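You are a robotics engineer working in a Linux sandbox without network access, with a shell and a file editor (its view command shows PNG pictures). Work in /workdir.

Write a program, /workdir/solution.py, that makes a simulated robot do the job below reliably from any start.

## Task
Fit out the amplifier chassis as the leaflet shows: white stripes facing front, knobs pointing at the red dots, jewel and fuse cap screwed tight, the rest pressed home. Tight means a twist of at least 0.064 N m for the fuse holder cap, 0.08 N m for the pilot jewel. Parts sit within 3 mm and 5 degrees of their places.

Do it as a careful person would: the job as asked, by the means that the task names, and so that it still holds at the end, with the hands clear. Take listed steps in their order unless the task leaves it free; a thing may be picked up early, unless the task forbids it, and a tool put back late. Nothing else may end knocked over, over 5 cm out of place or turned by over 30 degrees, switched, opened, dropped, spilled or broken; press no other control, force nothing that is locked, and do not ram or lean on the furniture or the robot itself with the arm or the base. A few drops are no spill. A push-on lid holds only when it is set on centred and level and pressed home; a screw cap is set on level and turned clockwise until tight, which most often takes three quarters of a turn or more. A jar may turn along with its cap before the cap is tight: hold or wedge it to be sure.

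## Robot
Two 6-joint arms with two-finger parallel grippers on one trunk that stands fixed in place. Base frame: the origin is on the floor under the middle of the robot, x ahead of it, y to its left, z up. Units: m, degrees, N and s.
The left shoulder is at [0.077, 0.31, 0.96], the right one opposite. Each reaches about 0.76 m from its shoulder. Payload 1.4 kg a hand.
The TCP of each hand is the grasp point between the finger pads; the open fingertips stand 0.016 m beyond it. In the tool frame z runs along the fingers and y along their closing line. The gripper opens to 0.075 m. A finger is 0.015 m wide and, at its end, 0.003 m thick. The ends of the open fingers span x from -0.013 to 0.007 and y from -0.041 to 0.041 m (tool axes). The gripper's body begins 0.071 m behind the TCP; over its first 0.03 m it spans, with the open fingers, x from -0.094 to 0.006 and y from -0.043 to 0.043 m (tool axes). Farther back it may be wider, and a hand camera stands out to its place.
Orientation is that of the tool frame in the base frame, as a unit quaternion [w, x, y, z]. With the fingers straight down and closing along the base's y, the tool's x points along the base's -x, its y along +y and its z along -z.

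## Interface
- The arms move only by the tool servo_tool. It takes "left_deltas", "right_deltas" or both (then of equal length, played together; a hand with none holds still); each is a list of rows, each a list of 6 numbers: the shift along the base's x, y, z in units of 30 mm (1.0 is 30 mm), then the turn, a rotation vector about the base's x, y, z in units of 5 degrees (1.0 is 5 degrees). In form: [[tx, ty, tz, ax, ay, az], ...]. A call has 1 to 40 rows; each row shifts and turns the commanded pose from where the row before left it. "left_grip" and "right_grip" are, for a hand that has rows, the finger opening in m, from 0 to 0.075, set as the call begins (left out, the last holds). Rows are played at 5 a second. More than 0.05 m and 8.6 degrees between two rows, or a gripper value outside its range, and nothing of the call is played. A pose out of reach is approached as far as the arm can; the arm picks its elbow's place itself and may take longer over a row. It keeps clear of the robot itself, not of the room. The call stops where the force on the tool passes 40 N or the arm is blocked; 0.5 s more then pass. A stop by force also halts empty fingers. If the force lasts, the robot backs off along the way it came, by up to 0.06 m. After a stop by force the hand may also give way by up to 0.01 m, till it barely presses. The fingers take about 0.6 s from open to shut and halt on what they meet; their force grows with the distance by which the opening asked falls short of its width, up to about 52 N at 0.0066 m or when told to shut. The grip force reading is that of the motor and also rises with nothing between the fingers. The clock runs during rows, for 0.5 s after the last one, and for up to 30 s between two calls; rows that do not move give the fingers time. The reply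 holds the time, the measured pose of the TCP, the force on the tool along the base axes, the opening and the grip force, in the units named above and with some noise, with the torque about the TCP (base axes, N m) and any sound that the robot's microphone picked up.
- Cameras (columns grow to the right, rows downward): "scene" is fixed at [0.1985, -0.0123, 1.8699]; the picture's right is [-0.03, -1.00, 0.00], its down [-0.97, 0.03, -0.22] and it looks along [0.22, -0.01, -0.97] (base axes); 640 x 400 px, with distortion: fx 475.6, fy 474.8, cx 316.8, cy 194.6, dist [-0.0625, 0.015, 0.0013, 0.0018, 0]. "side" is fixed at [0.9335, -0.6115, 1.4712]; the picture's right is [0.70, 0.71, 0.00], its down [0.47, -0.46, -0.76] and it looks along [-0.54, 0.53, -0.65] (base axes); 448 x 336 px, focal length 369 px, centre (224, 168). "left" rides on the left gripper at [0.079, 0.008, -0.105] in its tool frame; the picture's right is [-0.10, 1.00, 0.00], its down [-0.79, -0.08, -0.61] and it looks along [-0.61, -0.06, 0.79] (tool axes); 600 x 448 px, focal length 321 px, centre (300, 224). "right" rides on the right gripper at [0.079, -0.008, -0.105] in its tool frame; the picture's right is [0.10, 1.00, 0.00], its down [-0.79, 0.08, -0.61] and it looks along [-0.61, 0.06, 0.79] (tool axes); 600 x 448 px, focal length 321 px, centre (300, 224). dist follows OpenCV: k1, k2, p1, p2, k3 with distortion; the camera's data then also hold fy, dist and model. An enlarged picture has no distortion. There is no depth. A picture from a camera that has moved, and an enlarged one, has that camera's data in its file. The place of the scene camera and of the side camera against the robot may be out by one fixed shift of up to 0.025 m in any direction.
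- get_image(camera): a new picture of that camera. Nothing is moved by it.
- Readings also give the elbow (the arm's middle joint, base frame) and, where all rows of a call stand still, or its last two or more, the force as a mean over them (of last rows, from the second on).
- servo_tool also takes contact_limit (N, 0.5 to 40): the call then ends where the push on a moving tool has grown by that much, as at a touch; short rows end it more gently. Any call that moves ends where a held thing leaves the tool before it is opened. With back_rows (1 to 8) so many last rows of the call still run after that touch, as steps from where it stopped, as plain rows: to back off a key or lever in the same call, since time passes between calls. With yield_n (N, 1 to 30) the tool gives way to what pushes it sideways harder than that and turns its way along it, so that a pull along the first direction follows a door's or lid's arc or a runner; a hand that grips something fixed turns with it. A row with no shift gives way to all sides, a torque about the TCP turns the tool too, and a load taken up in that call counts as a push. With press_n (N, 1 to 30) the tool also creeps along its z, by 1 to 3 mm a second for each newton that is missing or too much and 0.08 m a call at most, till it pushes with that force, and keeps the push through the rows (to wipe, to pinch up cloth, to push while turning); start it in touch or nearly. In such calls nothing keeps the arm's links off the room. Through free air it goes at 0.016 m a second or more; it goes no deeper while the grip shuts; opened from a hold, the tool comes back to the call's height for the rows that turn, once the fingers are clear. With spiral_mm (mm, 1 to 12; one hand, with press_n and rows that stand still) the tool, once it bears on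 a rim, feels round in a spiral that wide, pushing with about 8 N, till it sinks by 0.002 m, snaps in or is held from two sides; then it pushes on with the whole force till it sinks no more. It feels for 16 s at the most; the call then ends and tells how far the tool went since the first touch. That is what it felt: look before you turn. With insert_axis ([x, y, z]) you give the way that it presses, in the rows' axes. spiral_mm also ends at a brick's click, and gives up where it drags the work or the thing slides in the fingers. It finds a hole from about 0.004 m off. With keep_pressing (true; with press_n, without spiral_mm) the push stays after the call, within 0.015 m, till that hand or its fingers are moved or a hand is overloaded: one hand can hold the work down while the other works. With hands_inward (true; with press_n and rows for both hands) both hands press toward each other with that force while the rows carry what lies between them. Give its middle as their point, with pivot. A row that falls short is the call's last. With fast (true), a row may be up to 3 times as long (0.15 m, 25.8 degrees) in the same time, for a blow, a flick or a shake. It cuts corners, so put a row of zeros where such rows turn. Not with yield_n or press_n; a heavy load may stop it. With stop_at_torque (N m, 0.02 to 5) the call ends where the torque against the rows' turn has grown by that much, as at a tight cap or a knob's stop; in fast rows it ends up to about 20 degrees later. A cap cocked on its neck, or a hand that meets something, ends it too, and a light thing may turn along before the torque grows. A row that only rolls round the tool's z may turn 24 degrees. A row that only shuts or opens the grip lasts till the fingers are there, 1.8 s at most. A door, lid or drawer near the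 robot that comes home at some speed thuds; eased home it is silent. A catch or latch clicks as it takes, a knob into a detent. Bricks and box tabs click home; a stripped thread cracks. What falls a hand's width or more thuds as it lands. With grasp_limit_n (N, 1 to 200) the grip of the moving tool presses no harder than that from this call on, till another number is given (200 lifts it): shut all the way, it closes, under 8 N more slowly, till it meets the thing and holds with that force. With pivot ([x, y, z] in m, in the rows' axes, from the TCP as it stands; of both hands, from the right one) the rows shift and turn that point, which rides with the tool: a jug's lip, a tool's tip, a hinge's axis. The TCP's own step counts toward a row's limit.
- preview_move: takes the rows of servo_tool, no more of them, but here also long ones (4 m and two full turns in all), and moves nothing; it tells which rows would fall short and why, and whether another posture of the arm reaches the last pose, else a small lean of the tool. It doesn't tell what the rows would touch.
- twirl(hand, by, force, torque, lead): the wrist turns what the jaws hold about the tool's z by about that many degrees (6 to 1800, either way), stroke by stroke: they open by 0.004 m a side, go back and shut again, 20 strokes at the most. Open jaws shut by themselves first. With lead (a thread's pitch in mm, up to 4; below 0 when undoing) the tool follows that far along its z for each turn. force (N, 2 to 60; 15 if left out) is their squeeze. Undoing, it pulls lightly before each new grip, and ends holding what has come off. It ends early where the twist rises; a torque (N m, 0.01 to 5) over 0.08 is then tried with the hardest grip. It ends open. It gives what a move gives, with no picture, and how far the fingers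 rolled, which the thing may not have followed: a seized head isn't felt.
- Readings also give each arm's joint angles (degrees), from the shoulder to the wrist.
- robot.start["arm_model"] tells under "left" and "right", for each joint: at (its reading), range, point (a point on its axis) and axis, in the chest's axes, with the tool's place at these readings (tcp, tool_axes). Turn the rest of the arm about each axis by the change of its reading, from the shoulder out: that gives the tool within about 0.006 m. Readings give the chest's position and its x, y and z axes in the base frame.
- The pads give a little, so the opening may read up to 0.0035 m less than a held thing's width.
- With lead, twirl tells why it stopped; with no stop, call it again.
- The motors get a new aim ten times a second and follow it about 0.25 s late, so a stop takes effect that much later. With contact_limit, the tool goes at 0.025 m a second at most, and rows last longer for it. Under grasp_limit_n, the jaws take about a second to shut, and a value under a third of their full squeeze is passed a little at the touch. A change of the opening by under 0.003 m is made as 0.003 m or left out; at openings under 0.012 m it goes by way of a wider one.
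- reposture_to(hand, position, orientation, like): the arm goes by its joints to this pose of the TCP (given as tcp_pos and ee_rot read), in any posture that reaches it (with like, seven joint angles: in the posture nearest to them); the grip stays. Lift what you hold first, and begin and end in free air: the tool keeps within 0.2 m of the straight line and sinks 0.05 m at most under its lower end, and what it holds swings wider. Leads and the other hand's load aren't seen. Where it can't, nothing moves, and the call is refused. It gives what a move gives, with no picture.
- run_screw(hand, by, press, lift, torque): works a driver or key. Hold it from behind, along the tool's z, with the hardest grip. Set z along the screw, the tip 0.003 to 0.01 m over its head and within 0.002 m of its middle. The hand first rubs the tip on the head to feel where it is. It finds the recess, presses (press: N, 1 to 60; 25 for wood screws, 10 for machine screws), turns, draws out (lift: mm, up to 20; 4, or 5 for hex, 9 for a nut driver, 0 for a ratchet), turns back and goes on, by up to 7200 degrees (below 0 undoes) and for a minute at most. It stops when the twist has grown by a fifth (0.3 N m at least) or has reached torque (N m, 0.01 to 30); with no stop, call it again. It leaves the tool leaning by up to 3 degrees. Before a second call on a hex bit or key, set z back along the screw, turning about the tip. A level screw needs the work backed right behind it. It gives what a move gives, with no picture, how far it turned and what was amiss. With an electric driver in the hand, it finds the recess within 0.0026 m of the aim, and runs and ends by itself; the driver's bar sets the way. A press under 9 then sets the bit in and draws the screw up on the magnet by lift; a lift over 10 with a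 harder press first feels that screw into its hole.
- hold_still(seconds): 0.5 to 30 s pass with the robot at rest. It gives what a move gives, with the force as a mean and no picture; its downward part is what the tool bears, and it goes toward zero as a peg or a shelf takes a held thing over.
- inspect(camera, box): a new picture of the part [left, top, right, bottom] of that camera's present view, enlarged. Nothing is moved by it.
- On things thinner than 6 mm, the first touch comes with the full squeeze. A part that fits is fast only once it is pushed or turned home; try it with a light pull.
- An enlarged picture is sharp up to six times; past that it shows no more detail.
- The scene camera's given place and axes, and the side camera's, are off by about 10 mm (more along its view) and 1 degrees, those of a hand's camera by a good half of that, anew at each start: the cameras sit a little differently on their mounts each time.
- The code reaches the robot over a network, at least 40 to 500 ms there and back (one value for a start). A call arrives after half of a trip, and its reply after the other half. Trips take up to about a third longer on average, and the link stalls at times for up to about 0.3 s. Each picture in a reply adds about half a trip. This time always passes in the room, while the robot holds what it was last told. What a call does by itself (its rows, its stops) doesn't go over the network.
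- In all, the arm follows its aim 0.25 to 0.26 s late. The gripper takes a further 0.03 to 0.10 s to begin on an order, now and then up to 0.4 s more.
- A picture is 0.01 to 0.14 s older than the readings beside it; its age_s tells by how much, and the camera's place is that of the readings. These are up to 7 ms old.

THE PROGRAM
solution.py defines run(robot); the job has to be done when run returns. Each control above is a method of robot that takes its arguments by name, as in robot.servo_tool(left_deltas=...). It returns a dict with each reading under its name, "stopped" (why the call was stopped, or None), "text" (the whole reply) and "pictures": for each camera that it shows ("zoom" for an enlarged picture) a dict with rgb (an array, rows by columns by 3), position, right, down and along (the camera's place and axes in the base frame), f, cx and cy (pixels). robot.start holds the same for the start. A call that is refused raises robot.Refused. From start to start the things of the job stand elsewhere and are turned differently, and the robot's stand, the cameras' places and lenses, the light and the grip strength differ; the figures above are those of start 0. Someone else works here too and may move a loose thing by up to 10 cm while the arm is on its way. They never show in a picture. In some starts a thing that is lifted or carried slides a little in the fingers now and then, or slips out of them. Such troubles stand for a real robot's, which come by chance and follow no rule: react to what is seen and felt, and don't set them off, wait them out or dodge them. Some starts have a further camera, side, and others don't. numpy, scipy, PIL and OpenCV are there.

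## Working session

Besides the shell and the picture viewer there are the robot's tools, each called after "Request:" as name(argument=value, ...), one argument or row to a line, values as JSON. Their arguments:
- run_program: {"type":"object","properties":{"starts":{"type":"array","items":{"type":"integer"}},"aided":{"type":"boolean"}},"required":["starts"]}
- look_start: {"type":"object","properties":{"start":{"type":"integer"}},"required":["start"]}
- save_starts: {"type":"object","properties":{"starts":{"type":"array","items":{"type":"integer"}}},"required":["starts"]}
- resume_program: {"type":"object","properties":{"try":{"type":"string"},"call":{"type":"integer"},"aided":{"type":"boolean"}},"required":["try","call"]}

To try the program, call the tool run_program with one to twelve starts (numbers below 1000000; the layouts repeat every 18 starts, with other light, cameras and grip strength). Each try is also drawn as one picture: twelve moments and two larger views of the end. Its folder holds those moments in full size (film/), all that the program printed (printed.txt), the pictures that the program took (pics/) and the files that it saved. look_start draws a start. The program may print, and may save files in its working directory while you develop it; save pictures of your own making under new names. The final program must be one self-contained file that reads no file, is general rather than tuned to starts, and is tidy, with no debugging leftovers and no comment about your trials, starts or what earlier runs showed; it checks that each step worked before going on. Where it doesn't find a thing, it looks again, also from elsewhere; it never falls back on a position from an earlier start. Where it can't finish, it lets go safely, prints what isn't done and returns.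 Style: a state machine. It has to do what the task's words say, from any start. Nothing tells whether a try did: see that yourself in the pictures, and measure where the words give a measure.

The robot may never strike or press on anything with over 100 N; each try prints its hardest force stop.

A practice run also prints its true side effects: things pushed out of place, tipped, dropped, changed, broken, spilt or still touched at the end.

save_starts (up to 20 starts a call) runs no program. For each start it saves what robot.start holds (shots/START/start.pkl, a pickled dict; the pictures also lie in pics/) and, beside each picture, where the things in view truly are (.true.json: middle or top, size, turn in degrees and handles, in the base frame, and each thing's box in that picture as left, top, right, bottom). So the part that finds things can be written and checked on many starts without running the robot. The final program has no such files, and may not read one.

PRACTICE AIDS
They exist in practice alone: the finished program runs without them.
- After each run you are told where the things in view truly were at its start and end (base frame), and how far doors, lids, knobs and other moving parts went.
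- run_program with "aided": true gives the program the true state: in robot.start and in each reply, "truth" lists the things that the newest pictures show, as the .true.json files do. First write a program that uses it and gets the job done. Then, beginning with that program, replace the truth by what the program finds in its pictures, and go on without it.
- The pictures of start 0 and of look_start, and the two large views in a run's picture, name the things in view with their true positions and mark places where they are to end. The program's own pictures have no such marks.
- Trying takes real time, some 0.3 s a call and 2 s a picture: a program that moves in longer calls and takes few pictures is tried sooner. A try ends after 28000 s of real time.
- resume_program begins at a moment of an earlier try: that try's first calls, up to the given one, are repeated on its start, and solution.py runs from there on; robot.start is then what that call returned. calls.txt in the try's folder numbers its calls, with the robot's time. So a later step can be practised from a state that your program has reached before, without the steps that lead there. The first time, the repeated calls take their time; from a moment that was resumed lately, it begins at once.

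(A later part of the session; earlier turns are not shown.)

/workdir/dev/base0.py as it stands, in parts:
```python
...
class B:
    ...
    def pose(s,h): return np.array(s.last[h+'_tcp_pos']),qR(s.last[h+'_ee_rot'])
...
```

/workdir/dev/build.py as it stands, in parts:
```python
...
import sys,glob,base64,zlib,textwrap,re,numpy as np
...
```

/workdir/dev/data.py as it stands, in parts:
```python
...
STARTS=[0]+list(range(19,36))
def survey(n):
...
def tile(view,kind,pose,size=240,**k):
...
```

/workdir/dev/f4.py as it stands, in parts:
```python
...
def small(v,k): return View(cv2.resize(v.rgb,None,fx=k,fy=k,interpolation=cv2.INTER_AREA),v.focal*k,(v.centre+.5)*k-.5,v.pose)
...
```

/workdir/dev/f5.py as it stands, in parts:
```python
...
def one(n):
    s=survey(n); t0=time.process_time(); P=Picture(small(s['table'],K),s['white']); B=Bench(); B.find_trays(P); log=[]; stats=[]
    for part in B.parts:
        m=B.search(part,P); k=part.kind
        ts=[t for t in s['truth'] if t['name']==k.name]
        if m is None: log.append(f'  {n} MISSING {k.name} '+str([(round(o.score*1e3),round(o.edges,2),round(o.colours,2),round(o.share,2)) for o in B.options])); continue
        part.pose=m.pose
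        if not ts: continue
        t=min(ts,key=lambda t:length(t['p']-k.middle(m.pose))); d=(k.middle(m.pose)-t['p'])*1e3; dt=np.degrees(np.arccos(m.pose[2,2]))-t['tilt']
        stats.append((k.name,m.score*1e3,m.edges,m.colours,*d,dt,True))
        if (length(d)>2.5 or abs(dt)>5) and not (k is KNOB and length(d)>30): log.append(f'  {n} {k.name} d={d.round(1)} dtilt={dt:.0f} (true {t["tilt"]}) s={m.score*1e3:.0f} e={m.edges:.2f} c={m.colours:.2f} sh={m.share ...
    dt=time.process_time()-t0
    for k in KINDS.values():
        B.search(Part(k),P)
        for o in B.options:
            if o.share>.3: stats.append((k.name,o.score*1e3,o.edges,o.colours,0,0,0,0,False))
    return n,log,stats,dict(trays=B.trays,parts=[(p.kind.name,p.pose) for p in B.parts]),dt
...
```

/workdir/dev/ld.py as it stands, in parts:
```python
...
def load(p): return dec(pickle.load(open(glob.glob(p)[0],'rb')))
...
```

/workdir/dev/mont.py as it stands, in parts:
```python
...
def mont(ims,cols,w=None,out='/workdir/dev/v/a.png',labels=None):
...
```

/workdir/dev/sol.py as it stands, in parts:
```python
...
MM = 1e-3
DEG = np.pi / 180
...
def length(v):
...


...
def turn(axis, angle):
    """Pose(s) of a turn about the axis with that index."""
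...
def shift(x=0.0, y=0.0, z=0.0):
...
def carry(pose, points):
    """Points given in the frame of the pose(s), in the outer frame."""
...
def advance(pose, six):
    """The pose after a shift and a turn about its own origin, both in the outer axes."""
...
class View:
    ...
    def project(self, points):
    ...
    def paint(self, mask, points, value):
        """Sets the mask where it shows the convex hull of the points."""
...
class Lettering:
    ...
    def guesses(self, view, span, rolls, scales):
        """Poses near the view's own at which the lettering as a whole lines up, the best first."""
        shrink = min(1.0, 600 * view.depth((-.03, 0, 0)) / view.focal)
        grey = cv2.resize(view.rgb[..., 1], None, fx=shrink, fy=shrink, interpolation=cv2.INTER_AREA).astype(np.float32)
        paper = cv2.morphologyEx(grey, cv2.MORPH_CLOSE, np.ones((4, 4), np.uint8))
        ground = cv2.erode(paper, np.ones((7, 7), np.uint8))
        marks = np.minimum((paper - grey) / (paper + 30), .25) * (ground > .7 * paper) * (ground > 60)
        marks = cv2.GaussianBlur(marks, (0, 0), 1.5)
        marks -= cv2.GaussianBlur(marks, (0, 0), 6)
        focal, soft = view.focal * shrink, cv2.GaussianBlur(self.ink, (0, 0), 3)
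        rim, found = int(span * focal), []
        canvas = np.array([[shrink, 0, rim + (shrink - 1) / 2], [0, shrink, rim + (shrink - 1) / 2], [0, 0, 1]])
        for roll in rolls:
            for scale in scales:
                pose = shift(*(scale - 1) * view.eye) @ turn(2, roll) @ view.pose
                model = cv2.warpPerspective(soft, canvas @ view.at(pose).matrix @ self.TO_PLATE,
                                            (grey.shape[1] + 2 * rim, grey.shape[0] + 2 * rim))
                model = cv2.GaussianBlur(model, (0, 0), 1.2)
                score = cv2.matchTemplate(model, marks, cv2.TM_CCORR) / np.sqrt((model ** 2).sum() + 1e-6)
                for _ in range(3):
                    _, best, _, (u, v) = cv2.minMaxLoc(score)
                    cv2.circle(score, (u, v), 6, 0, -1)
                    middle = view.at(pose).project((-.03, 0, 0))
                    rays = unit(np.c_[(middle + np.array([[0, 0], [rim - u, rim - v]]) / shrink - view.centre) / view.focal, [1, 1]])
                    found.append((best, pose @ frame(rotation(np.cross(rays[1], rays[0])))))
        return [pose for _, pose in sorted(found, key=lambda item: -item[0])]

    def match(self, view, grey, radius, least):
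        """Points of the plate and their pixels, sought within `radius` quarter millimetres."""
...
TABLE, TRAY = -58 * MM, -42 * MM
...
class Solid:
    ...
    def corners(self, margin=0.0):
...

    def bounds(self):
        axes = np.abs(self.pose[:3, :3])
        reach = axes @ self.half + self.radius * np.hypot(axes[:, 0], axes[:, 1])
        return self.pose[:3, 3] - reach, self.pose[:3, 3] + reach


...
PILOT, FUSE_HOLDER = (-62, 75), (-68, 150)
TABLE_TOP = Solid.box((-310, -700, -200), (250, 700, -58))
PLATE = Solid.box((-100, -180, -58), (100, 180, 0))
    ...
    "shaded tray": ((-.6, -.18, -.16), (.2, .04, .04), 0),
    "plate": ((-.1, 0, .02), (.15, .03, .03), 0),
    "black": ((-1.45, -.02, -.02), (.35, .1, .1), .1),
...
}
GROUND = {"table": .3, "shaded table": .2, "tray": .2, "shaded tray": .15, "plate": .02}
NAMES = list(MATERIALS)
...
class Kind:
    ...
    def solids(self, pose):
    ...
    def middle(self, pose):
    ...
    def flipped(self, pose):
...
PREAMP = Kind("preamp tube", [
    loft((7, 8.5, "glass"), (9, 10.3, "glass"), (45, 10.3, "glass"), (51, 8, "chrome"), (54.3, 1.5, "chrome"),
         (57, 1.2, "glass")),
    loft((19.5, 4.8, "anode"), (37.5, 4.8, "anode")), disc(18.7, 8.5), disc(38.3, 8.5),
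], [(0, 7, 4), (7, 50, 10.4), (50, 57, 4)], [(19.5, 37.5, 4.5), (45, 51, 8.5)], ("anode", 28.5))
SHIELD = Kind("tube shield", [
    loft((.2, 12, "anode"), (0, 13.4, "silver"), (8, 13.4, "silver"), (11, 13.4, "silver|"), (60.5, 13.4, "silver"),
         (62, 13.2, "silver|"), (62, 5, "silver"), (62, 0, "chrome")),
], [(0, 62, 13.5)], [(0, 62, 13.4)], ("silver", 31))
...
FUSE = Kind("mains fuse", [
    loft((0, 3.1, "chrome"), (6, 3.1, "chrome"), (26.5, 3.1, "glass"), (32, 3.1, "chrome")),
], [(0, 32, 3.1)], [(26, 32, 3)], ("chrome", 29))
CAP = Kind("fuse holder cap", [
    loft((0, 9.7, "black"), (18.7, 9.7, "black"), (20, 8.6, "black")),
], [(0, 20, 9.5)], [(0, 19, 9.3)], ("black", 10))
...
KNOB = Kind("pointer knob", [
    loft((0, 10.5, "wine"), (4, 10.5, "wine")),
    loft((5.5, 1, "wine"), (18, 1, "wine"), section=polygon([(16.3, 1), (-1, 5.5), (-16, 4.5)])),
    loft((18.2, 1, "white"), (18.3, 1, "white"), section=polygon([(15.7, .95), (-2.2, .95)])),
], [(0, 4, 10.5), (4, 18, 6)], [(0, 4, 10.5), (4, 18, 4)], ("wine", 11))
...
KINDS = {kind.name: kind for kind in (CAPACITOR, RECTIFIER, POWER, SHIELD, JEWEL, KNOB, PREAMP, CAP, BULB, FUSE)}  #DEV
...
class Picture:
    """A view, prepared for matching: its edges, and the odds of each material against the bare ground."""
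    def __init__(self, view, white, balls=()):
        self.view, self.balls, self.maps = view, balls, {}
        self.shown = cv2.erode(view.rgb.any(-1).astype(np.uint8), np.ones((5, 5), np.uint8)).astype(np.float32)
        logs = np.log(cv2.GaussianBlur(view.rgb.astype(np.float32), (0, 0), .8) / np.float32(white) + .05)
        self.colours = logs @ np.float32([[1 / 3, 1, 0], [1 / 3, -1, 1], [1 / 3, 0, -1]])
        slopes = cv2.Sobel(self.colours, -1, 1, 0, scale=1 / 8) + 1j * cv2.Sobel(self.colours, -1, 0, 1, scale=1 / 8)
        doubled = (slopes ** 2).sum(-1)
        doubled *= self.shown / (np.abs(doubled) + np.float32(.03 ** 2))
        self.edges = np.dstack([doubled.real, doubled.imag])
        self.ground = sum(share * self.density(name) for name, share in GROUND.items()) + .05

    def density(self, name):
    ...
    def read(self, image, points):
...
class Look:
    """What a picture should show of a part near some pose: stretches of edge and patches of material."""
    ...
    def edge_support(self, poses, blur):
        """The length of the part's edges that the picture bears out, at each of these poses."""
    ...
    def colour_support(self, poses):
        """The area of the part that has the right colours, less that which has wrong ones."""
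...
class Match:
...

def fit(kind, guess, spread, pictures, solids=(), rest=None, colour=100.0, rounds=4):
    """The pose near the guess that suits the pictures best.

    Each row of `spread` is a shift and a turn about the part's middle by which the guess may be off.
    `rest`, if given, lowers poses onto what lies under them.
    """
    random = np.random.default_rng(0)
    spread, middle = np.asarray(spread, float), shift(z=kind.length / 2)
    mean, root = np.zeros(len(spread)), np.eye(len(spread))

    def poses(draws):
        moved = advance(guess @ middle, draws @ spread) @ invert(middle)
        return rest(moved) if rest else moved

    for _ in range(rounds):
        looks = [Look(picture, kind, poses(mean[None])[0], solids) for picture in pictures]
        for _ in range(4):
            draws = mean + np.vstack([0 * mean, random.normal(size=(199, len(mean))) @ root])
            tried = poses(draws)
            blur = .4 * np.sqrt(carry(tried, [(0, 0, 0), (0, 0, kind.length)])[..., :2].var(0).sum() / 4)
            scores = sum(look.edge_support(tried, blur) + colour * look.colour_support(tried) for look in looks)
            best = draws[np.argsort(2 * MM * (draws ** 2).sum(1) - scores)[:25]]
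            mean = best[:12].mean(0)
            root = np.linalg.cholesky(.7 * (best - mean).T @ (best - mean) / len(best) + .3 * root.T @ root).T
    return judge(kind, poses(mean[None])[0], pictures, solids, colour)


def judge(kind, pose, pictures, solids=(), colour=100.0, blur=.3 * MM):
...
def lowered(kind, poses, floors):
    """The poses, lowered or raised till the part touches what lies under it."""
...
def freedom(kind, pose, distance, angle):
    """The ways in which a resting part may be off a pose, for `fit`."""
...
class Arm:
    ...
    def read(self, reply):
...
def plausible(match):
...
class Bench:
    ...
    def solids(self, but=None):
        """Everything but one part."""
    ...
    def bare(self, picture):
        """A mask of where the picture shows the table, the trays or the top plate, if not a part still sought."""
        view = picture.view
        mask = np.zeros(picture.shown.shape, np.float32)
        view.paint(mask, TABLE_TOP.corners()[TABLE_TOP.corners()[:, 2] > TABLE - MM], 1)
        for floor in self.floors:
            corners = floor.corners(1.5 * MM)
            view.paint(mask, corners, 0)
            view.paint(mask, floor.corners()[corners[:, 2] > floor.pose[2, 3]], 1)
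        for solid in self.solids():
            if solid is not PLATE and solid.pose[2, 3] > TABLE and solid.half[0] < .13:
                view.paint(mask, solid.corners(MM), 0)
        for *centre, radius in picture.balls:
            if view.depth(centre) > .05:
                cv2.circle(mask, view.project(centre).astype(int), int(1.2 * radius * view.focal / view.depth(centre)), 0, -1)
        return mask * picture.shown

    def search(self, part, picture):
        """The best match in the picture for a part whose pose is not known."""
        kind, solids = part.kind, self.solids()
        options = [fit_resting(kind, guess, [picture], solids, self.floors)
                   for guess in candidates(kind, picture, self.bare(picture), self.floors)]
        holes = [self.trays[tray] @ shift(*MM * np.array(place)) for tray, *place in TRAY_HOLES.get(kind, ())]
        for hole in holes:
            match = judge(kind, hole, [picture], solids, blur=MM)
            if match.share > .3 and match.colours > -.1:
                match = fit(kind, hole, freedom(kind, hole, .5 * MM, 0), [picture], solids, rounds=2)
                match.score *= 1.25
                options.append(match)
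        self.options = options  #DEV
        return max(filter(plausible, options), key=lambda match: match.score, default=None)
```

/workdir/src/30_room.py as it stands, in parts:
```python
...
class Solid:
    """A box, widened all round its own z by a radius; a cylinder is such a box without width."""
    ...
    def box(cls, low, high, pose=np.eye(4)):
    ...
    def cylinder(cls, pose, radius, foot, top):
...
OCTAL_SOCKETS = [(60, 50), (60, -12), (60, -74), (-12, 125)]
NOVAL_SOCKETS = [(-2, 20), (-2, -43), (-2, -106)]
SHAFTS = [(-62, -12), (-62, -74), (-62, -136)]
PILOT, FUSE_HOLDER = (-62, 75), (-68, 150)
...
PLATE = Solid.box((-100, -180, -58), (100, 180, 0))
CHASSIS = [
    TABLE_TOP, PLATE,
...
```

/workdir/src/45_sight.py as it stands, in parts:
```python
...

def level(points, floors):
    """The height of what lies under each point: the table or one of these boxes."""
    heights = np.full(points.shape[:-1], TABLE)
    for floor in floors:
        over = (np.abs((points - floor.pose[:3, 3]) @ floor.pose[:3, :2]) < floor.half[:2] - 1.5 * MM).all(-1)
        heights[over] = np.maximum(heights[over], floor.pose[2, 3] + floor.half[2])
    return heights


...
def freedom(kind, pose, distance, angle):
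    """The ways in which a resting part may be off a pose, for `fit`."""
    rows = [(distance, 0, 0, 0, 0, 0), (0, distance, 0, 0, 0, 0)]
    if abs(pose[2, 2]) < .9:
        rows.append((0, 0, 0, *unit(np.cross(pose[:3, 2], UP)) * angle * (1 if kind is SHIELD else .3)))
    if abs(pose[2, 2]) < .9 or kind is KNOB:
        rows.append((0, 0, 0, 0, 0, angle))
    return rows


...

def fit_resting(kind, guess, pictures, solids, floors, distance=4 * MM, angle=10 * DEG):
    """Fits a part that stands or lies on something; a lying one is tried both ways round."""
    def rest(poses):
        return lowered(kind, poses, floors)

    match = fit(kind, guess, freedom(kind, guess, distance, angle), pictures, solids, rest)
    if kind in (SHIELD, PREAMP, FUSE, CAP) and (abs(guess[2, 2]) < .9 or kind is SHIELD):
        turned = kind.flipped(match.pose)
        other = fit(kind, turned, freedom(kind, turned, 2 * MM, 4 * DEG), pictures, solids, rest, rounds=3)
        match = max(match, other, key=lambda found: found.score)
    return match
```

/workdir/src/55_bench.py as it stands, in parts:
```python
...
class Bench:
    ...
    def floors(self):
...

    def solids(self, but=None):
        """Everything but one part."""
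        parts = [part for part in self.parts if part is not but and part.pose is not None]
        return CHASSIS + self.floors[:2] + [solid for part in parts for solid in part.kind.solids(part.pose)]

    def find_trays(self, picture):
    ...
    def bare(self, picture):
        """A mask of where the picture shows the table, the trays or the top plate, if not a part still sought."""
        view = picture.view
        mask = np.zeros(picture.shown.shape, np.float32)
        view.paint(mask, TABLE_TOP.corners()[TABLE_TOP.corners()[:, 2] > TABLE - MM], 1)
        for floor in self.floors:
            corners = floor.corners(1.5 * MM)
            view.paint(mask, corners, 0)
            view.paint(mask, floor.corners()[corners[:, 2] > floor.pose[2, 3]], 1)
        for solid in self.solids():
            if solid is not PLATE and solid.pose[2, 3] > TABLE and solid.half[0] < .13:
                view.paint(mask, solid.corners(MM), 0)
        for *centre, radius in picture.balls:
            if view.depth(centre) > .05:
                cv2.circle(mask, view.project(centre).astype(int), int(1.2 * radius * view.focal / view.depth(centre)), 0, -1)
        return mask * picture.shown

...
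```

```bash
cd /workdir && python3 - <<'E'
p='src/40_parts.py'; s=open(p).read()
s=s.replace(', "shaded tray": .15, "plate": .02}',', "shaded tray": .15}').replace('"plate": ((-.1, 0, .02), (.15, .03, .03), 0)','"plate": ((-.1, 0, .01), (.18, .025, .03), 0)')
open(p,'w').write(s)
p='src/30_room.py'; s=open(p).read()
s=s.replace('(-310, -700, -200)','(-275, -700, -200)')
s=s.replace('''    def bounds(self):''','''    def top(self):
        return carry(self.pose, self.half * [(1, 1, 1), (1, -1, 1), (-1, -1, 1), (-1, 1, 1)])

    def bounds(self):''')
open(p,'w').write(s)
p='src/45_sight.py'; s=open(p).read()
s=s.replace('''        self.ground = sum(share * self.density(name) for name, share in GROUND.items()) + .05
''','''        plate = np.full_like(self.shown, .01)
        view.paint(plate, PLATE.top(), .6)
        self.ground = sum(share * self.density(name) for name, share in GROUND.items()) + plate * self.density("plate") + .05
''')
i=s.index('    for _ in range(rounds):'); j=s.index('    return judge(kind, poses(mean')
s=s[:i]+'''    for stage in range(rounds):
        looks = [Look(picture, kind, poses(mean[None])[0], solids) for picture in pictures]
        for _ in range(ITER):
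            draws = mean + np.vstack([0 * mean, random.normal(size=(COUNT[min(stage, 1)], len(mean))) @ root])
            tried = poses(draws)
            blur = BLUR * np.sqrt(carry(tried, [(0, 0, 0), (0, 0, kind.length)])[..., :2].var(0).sum() / 4)
            scores = sum(look.edge_support(tried, blur) + colour * look.colour_support(tried) for look in looks)
            scores -= 2 * MM * (draws ** 2).sum(1) + (2.5 * kind.middle(tried)[:, 2] if rest else 0)
            best = draws[np.argsort(-scores)[:ELITE]]
            mean = best[:TOP].mean(0)
            root = np.linalg.cholesky((1 - KEEP) * (best - mean).T @ (best - mean) / len(best) + KEEP * root.T @ root).T
'''+s[j:]
s=s.replace('def fit(kind','ITER, COUNT, BLUR, ELITE, TOP, KEEP = 4, (199, 199), .4, 25, 12, .3\n\n\ndef fit(kind')
open(p,'w').write(s)
p='src/55_bench.py'; s=open(p).read()
s=s.replace("TABLE_TOP.corners()[TABLE_TOP.corners()[:, 2] > TABLE - MM]","TABLE_TOP.top()")
s=s.replace('''            corners = floor.corners(1.5 * MM)
            view.paint(mask, corners, 0)
            view.paint(mask, floor.corners()[corners[:, 2] > floor.pose[2, 3]], 1)
''','''            view.paint(mask, floor.corners(1.5 * MM), 0)
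            view.paint(mask, floor.top(), 1)
''')
s=s.replace('''                match.score *= 1.25
                options.append(match)
''','''                if plausible(match):
                    match.score += .03
                    options = [other for other in options if length(other.pose[:2, 3] - hole[:2, 3]) > .015] + [match]
''')
open(p,'w').write(s)
E
python3 dev/build.py && cd dev && cat > f6.py <<'E'
from f4 import *
import sol
from multiprocessing import Pool
cv2.setNumThreads(1)
o=pickle.load(open('fits0.pkl','rb')); Bn=pickle.load(open('bench.pkl','rb'))
xs=[x for x in o if x['n'] and (x['tilt']>60 or x['name']=='pointer knob')][::3]
def one(a):
    cfg,kk=a
    sol.ITER,sol.COUNT,sol.BLUR,sol.ELITE,sol.TOP,sol.KEEP,rounds=cfg; r=np.random.default_rng(1); E=[]; t0=time.process_time()
    for x in xs:
        k=KINDS[x['name']]; P=Picture(small(x['view'],kk),x['white']); B=Bench(); B.trays=Bn[x['n']]['trays']; F=B.floors
        for rep in range(2):
            g=advance(x['pose']@shift(z=k.length/2),np.r_[r.normal(size=2)*.004,0,0,0,r.normal()*.15])@shift(z=-k.length/2)
            m=fit(k,g,freedom(k,g,.004,.17),[P],B.solids(),lambda p:lowered(k,p,F),rounds=rounds)
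            E.append((length(k.middle(m.pose)-x['p'])*1e3,np.degrees(np.arccos(np.clip(m.pose[:3,2]@x['pose'][:3,2],-1,1)))))
    E=np.array(E); return f'{cfg} k{kk} bad>2mm {(E[:,0]>2).sum()} >4mm {(E[:,0]>4).sum()} of {len(E)} med {np.median(E,0).round(2)} t {(time.process_time()-t0)/len(E):.3f}'
if __name__=='__main__':
    C=[(4,(199,199),.4,25,12,.3,4),(4,(199,199),.2,25,12,.3,4),(3,(600,150),.2,20,4,.2,4),(3,(600,150),.3,20,1,.2,4),(3,(600,150),.1,20,1,.2,4),(3,(600,150),.5,20,1,.2,4)]
    for l in Pool(2).imap(one,[(c,k) for c in C for k in (1,.4)]): print(l,flush=True)
E
export OMP_NUM_THREADS=1 OPENBLAS_NUM_THREADS=1; python3 f6.py
```

```text
1293 lines
(4, (199, 199), 0.4, 25, 12, 0.3, 4) k1 bad>2mm 3 >4mm 1 of 110 med [0.83 0.29] t 0.123
(4, (199, 199), 0.4, 25, 12, 0.3, 4) k0.4 bad>2mm 7 >4mm 1 of 110 med [0.97 0.55] t 0.121
(4, (199, 199), 0.2, 25, 12, 0.3, 4) k1 bad>2mm 2 >4mm 1 of 110 med [0.82 0.24] t 0.112
(4, (199, 199), 0.2, 25, 12, 0.3, 4) k0.4 bad>2mm 7 >4mm 1 of 110 med [0.95 0.53] t 0.109
(3, (600, 150), 0.2, 20, 4, 0.2, 4) k1 bad>2mm 3 >4mm 1 of 110 med [0.83 0.29] t 0.120
(3, (600, 150), 0.2, 20, 4, 0.2, 4) k0.4 bad>2mm 6 >4mm 1 of 110 med [0.96 0.51] t 0.111
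(3, (600, 150), 0.3, 20, 1, 0.2, 4) k1 bad>2mm 3 >4mm 1 of 110 med [0.82 0.33] t 0.113
(3, (600, 150), 0.3, 20, 1, 0.2, 4) k0.4 bad>2mm 5 >4mm 0 of 110 med [0.96 0.47] t 0.104
(3, (600, 150), 0.1, 20, 1, 0.2, 4) k1 bad>2mm 3 >4mm 1 of 110 med [0.84 0.33] t 0.116
(3, (600, 150), 0.1, 20, 1, 0.2, 4) k0.4 bad>2mm 7 >4mm 1 of 110 med [0.95 0.52] t 0.110
(3, (600, 150), 0.5, 20, 1, 0.2, 4) k1 bad>2mm 3 >4mm 0 of 110 med [0.82 0.38] t 0.111
(3, (600, 150), 0.5, 20, 1, 0.2, 4) k0.4 bad>2mm 5 >4mm 0 of 110 med [0.97 0.56] t 0.105
```

```bash
cd /workdir && python3 - <<'E'
p='src/45_sight.py'; s=open(p).read()
s=s.replace('ITER, COUNT, BLUR, ELITE, TOP, KEEP = 4, (199, 199), .4, 25, 12, .3\n\n\n','')
s=s.replace('range(ITER)','range(3)').replace('COUNT[min(stage, 1)]','150 if stage else 600').replace('BLUR *','.3 *').replace('[:ELITE]','[:20]').replace('[:TOP]','[:3]').replace('(1 - KEEP) *','.8 *').replace('KEEP *','.2 *')
open(p,'w').write(s)
E
python3 dev/build.py && cd dev && sed -i 's/round(o.edges,2),round(o.colours,2),round(o.share,2)/int(o.edges*100),int(o.colours*100),int(o.share*100)/' f5.py && export OMP_NUM_THREADS=1 OPENBLAS_NUM_THREADS=1; python3 f5.py
```

```text
1290 lines
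  0 tube shield d=[1.9 1.2 2.9] dtilt=-6 (true 90) s=217 e=0.31 c=0.64 sh=1.00
  21 tube shield d=[ 1.1 -0.4 -0.9] dtilt=8 (true 87) s=265 e=0.35 c=0.78 sh=1.00
  21 tube shield d=[-253.8  -11.7   -0.4] dtilt=0 (true 89) s=125 e=0.22 c=0.26 sh=1.00
  23 tube shield d=[94.8 20.3 -8.5] dtilt=17 (true 73) s=192 e=0.11 c=0.91 sh=1.00
  24 tube shield d=[ 2.2  0.3 -1.4] dtilt=-3 (true 116) s=246 e=0.38 c=0.64 sh=1.00
  25 tube shield d=[16.2 -7.8 -5.2] dtilt=-28 (true 110) s=198 e=0.19 c=0.79 sh=0.99
  26 tube shield d=[1.1 1.7 2.1] dtilt=-2 (true 89) s=255 e=0.32 c=0.85 sh=1.00
  26 pointer knob d=[-2.8  0.9  0. ] dtilt=0 (true 0) s=83 e=0.11 c=0.75 sh=1.00
  28 preamp tube d=[ 0.9 -1.4  2.2] dtilt=5 (true 90) s=168 e=0.40 c=0.53 sh=1.00
  28 preamp tube d=[-3.8 -7.1  1.7] dtilt=3 (true 90) s=107 e=0.21 c=0.42 sh=1.00
  33 rectifier tube d=[ 0.5 -2.1  4.5] dtilt=5 (true 90) s=517 e=0.40 c=0.68 sh=1.00
  33 tube shield d=[191.9  34.9 -16.5] dtilt=-0 (true 90) s=205 e=0.16 c=0.93 sh=0.97
  33 pointer knob d=[-3. -0.  0.] dtilt=0 (true 0) s=86 e=0.12 c=0.76 sh=1.00
time 11.784701361
can capacitor    true s[271. 276. 284.] e[0.25 0.26 0.3 ] c[0.72 0.78 0.85] | false s[-43.4  313.64] e[0.08 0.32] c[-0.37  0.95]
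rectifier tube   true s[238. 254. 445.] e[0.17 0.19 0.35] c[0.5  0.54 0.65] | false s[ 54.06 300.55] e[0.07 0.35] c[0.11 0.71]
power tube       true s[139. 167. 269.] e[0.13 0.19 0.28] c[0.46 0.51 0.63] | false s[ 53.19 207.96] e[0.12 0.36] c[0.08 0.79]
tube shield      true s[124. 186. 218.] e[0.11 0.22 0.29] c[0.26 0.55 0.7 ] | false s[ 85.13 178.91] e[0.12 0.32] c[0.23 0.97]
pilot jewel      true s[88. 89. 96.] e[0.24 0.26 0.3 ] c[0.63 0.64 0.74] | false s[31.24 71.35] e[0.16 0.26] c[0.04 0.72]
pointer knob     true s[ 80.  87. 131.] e[0.11 0.12 0.24] c[0.66 0.73 0.84] | false s[64.37 78.94] e[0.13 0.18] c[0.37 0.7 ]
preamp tube      true s[ 94. 116. 150.] e[0.15 0.23 0.32] c[0.36 0.44 0.55] | false s[ 33.02 120.23] e[0.11 0.33] c[0.1  0.82]
fuse holder cap  true s[ 92.  96. 104.] e[0.42 0.42 0.46] c[0.72 0.87 0.91] | false s[ 7.67 66.65] e[0.13 0.35] c[-0.03  0.94]
pilot bulb       true s[69. 70. 72.] e[0.54 0.57 0.59] c[0.92 0.93 0.96] | false s[54.5  67.39] e[0.36 0.56] c[0.8 1. ]
mains fuse       true s[49. 50. 57.] e[0.43 0.44 0.54] c[-0.    0.07  0.2 ] | false s[21.85 64.29] e[0.19 0.63] c[0.37 0.98]
```

```bash
cd /workdir/dev && cat > f7.py <<'E'
from f4 import *
Bn=pickle.load(open('bench.pkl','rb')); ims=[]; lab=[]
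for a in sys.argv[1:]:
    n,name=a.split(':'); n=int(n); s=survey(n); best=None
    for nm,pose in Bn[n]['parts']:
        if name in nm and pose is not None:
            k=KINDS[nm]; e=min(length(t['p']-k.middle(pose)) for t in s['truth'] if t['name']==nm)
            if not(k is KNOB and e>.03) and (best is None or e>best[0]): best=(e,k,pose)
    ims.append(tile(s['table'],best[1],best[2],300)); lab.append(a)
mont(ims,6,300,labels=lab)
E
python3 f7.py 0:shield 21:shield 23:shield 25:shield 26:knob 28:preamp 33:rect 33:shield 33:knob 24:shield 26:shield
```

```text
(no output)
```

View /workdir/dev/v/a.png

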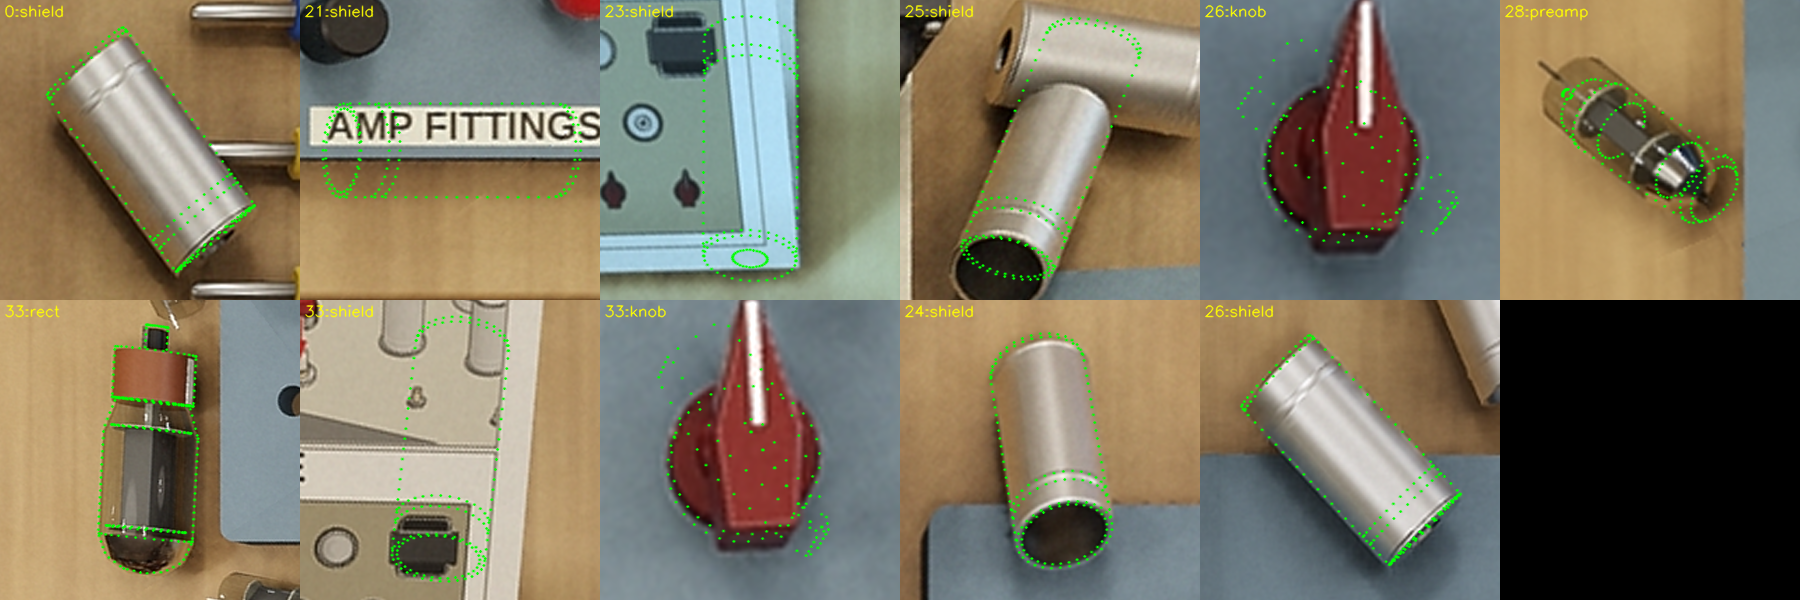

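```bash
cd /workdir && python3 - <<'E'
p='src/45_sight.py'; s=open(p).read()
i=s.index('def fit_resting')
s=s[:i]+'''def fit_resting(kind, guess, pictures, solids, floors, distance=4 * MM, angle=10 * DEG):
    """Fits a part that stands or lies on something, trying it also the other ways round."""
    def rest(poses):
        return lowered(kind, poses, floors)

    match = fit(kind, guess, freedom(kind, guess, distance, angle), pictures, solids, rest)
    if kind is KNOB:
        turned = match.pose @ turn(2, np.arange(20, 350, 20) * DEG)
        turned = max(turned, key=lambda pose: judge(kind, pose, pictures, solids, blur=MM).score)
    elif kind is SHIELD or (kind in (PREAMP, FUSE, CAP) and not upright(guess)):
        turned = kind.flipped(match.pose)
    else:
        return match
    other = fit(kind, turned, freedom(kind, turned, 4 * MM, angle), pictures, solids, rest)
    return max(match, other, key=lambda found: found.score)


'''
s=s.replace("if abs(pose[2, 2]) < .9:","if not upright(pose):").replace("if abs(pose[2, 2]) < .9 or","if not upright(pose) or")
s=s.replace("(1 if kind is SHIELD else .3)","(1.3 if kind is SHIELD else .2)")
s=s.replace('''def level(points, floors):''','''def upright(pose):
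    return abs(pose[2, 2]) > .9


def level(points, floors):''')
open(p,'w').write(s)
p='src/55_bench.py'; s=open(p).read()
s=s.replace('''        for solid in self.solids():
            if solid is not PLATE and solid.pose[2, 3] > TABLE and solid.half[0] < .13:
                view.paint(mask, solid.corners(MM), 0)
''','''        labels = [Solid.box((-137, -52, 16), (-118, 52, 16), tray) for tray in self.trays]
        for solid in FITTINGS + [LEAFLET] + labels + self.part_solids():
            view.paint(mask, solid.corners(MM), 0)
''')
s=s.replace('''    def solids(self, but=None):
        """Everything but one part."""
        parts = [part for part in self.parts if part is not but and part.pose is not None]
        return CHASSIS + self.floors[:2] + [solid for part in parts for solid in part.kind.solids(part.pose)]
''','''    def part_solids(self, but=None):
        parts = [part for part in self.parts if part is not but and part.pose is not None]
        return [solid for part in parts for solid in part.kind.solids(part.pose)]

    def solids(self, but=None):
        """Everything but one part."""
        return CHASSIS + self.floors[:2] + self.part_solids(but)
''')
open(p,'w').write(s)
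p='src/30_room.py'; s=open(p).read()
i=s.index('CHASSIS = [')
s=s[:i]+'''LEAFLET = Solid.box((0, -250, 0), (100, 250, 400), shift(.128, 0, TABLE) @ turn(1, 15 * DEG))
FITTINGS = [Solid.box((27, 93, 0), (97, 173, 62)), Solid.box((33, -174, 0), (91, -117, 50))] + [
    Solid.cylinder(shift(x * MM, y * MM), radius * MM, 0, height * MM) for places, radius, height in [
        (OCTAL_SOCKETS, 17, 12.5), (NOVAL_SOCKETS, 11.2, 9), (SHAFTS, 4, 14), ([PILOT], 8, 10), ([FUSE_HOLDER], 7, 10),
    ] for x, y in places]
CHASSIS = [TABLE_TOP, PLATE, LEAFLET] + FITTINGS


'''
open(p,'w').write(s)
E
python3 dev/build.py && cd dev && export OMP_NUM_THREADS=1 OPENBLAS_NUM_THREADS=1; python3 f5.py | grep -v "true s" ; python3 - <<'E'
from f4 import *
ims=[]
for n in STARTS:
    s=survey(n); v=s['table']
    X,Y=np.meshgrid(np.linspace(.18,.09,90),np.linspace(.3,-.3,600),indexing='ij'); p=v.project(np.stack([X,Y,0*X+TABLE],-1)).astype(np.float32)
    im=cv2.remap(bgr(v),p[...,0],p[...,1],1)
    for y in (-250,-200,200,250): im[:,300-y]=(0,255,0)
    im[180-128]=(0,255,0); ims.append(im)
mont(ims,3,600,labels=STARTS)
E
```

```text
1298 lines
  0 tube shield d=[1.3 1.9 3.2] dtilt=-7 (true 90) s=231 e=0.32 c=0.71 sh=1.00
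  21 tube shield d=[ 1.2 -0.5 -1. ] dtilt=8 (true 87) s=264 e=0.34 c=0.79 sh=1.00
  24 tube shield d=[ 2.1  0.4 -1.4] dtilt=-3 (true 116) s=246 e=0.38 c=0.64 sh=1.00
  26 tube shield d=[1.  1.9 2.4] dtilt=-3 (true 89) s=263 e=0.33 c=0.89 sh=1.00
  29 tube shield d=[-3.5  2.7  3.2] dtilt=32 (true 69) s=224 e=0.34 c=0.59 sh=1.00
  33 rectifier tube d=[ 0.6 -1.8  4.2] dtilt=5 (true 90) s=523 e=0.40 c=0.70 sh=1.00
time 13.018643094666666
```

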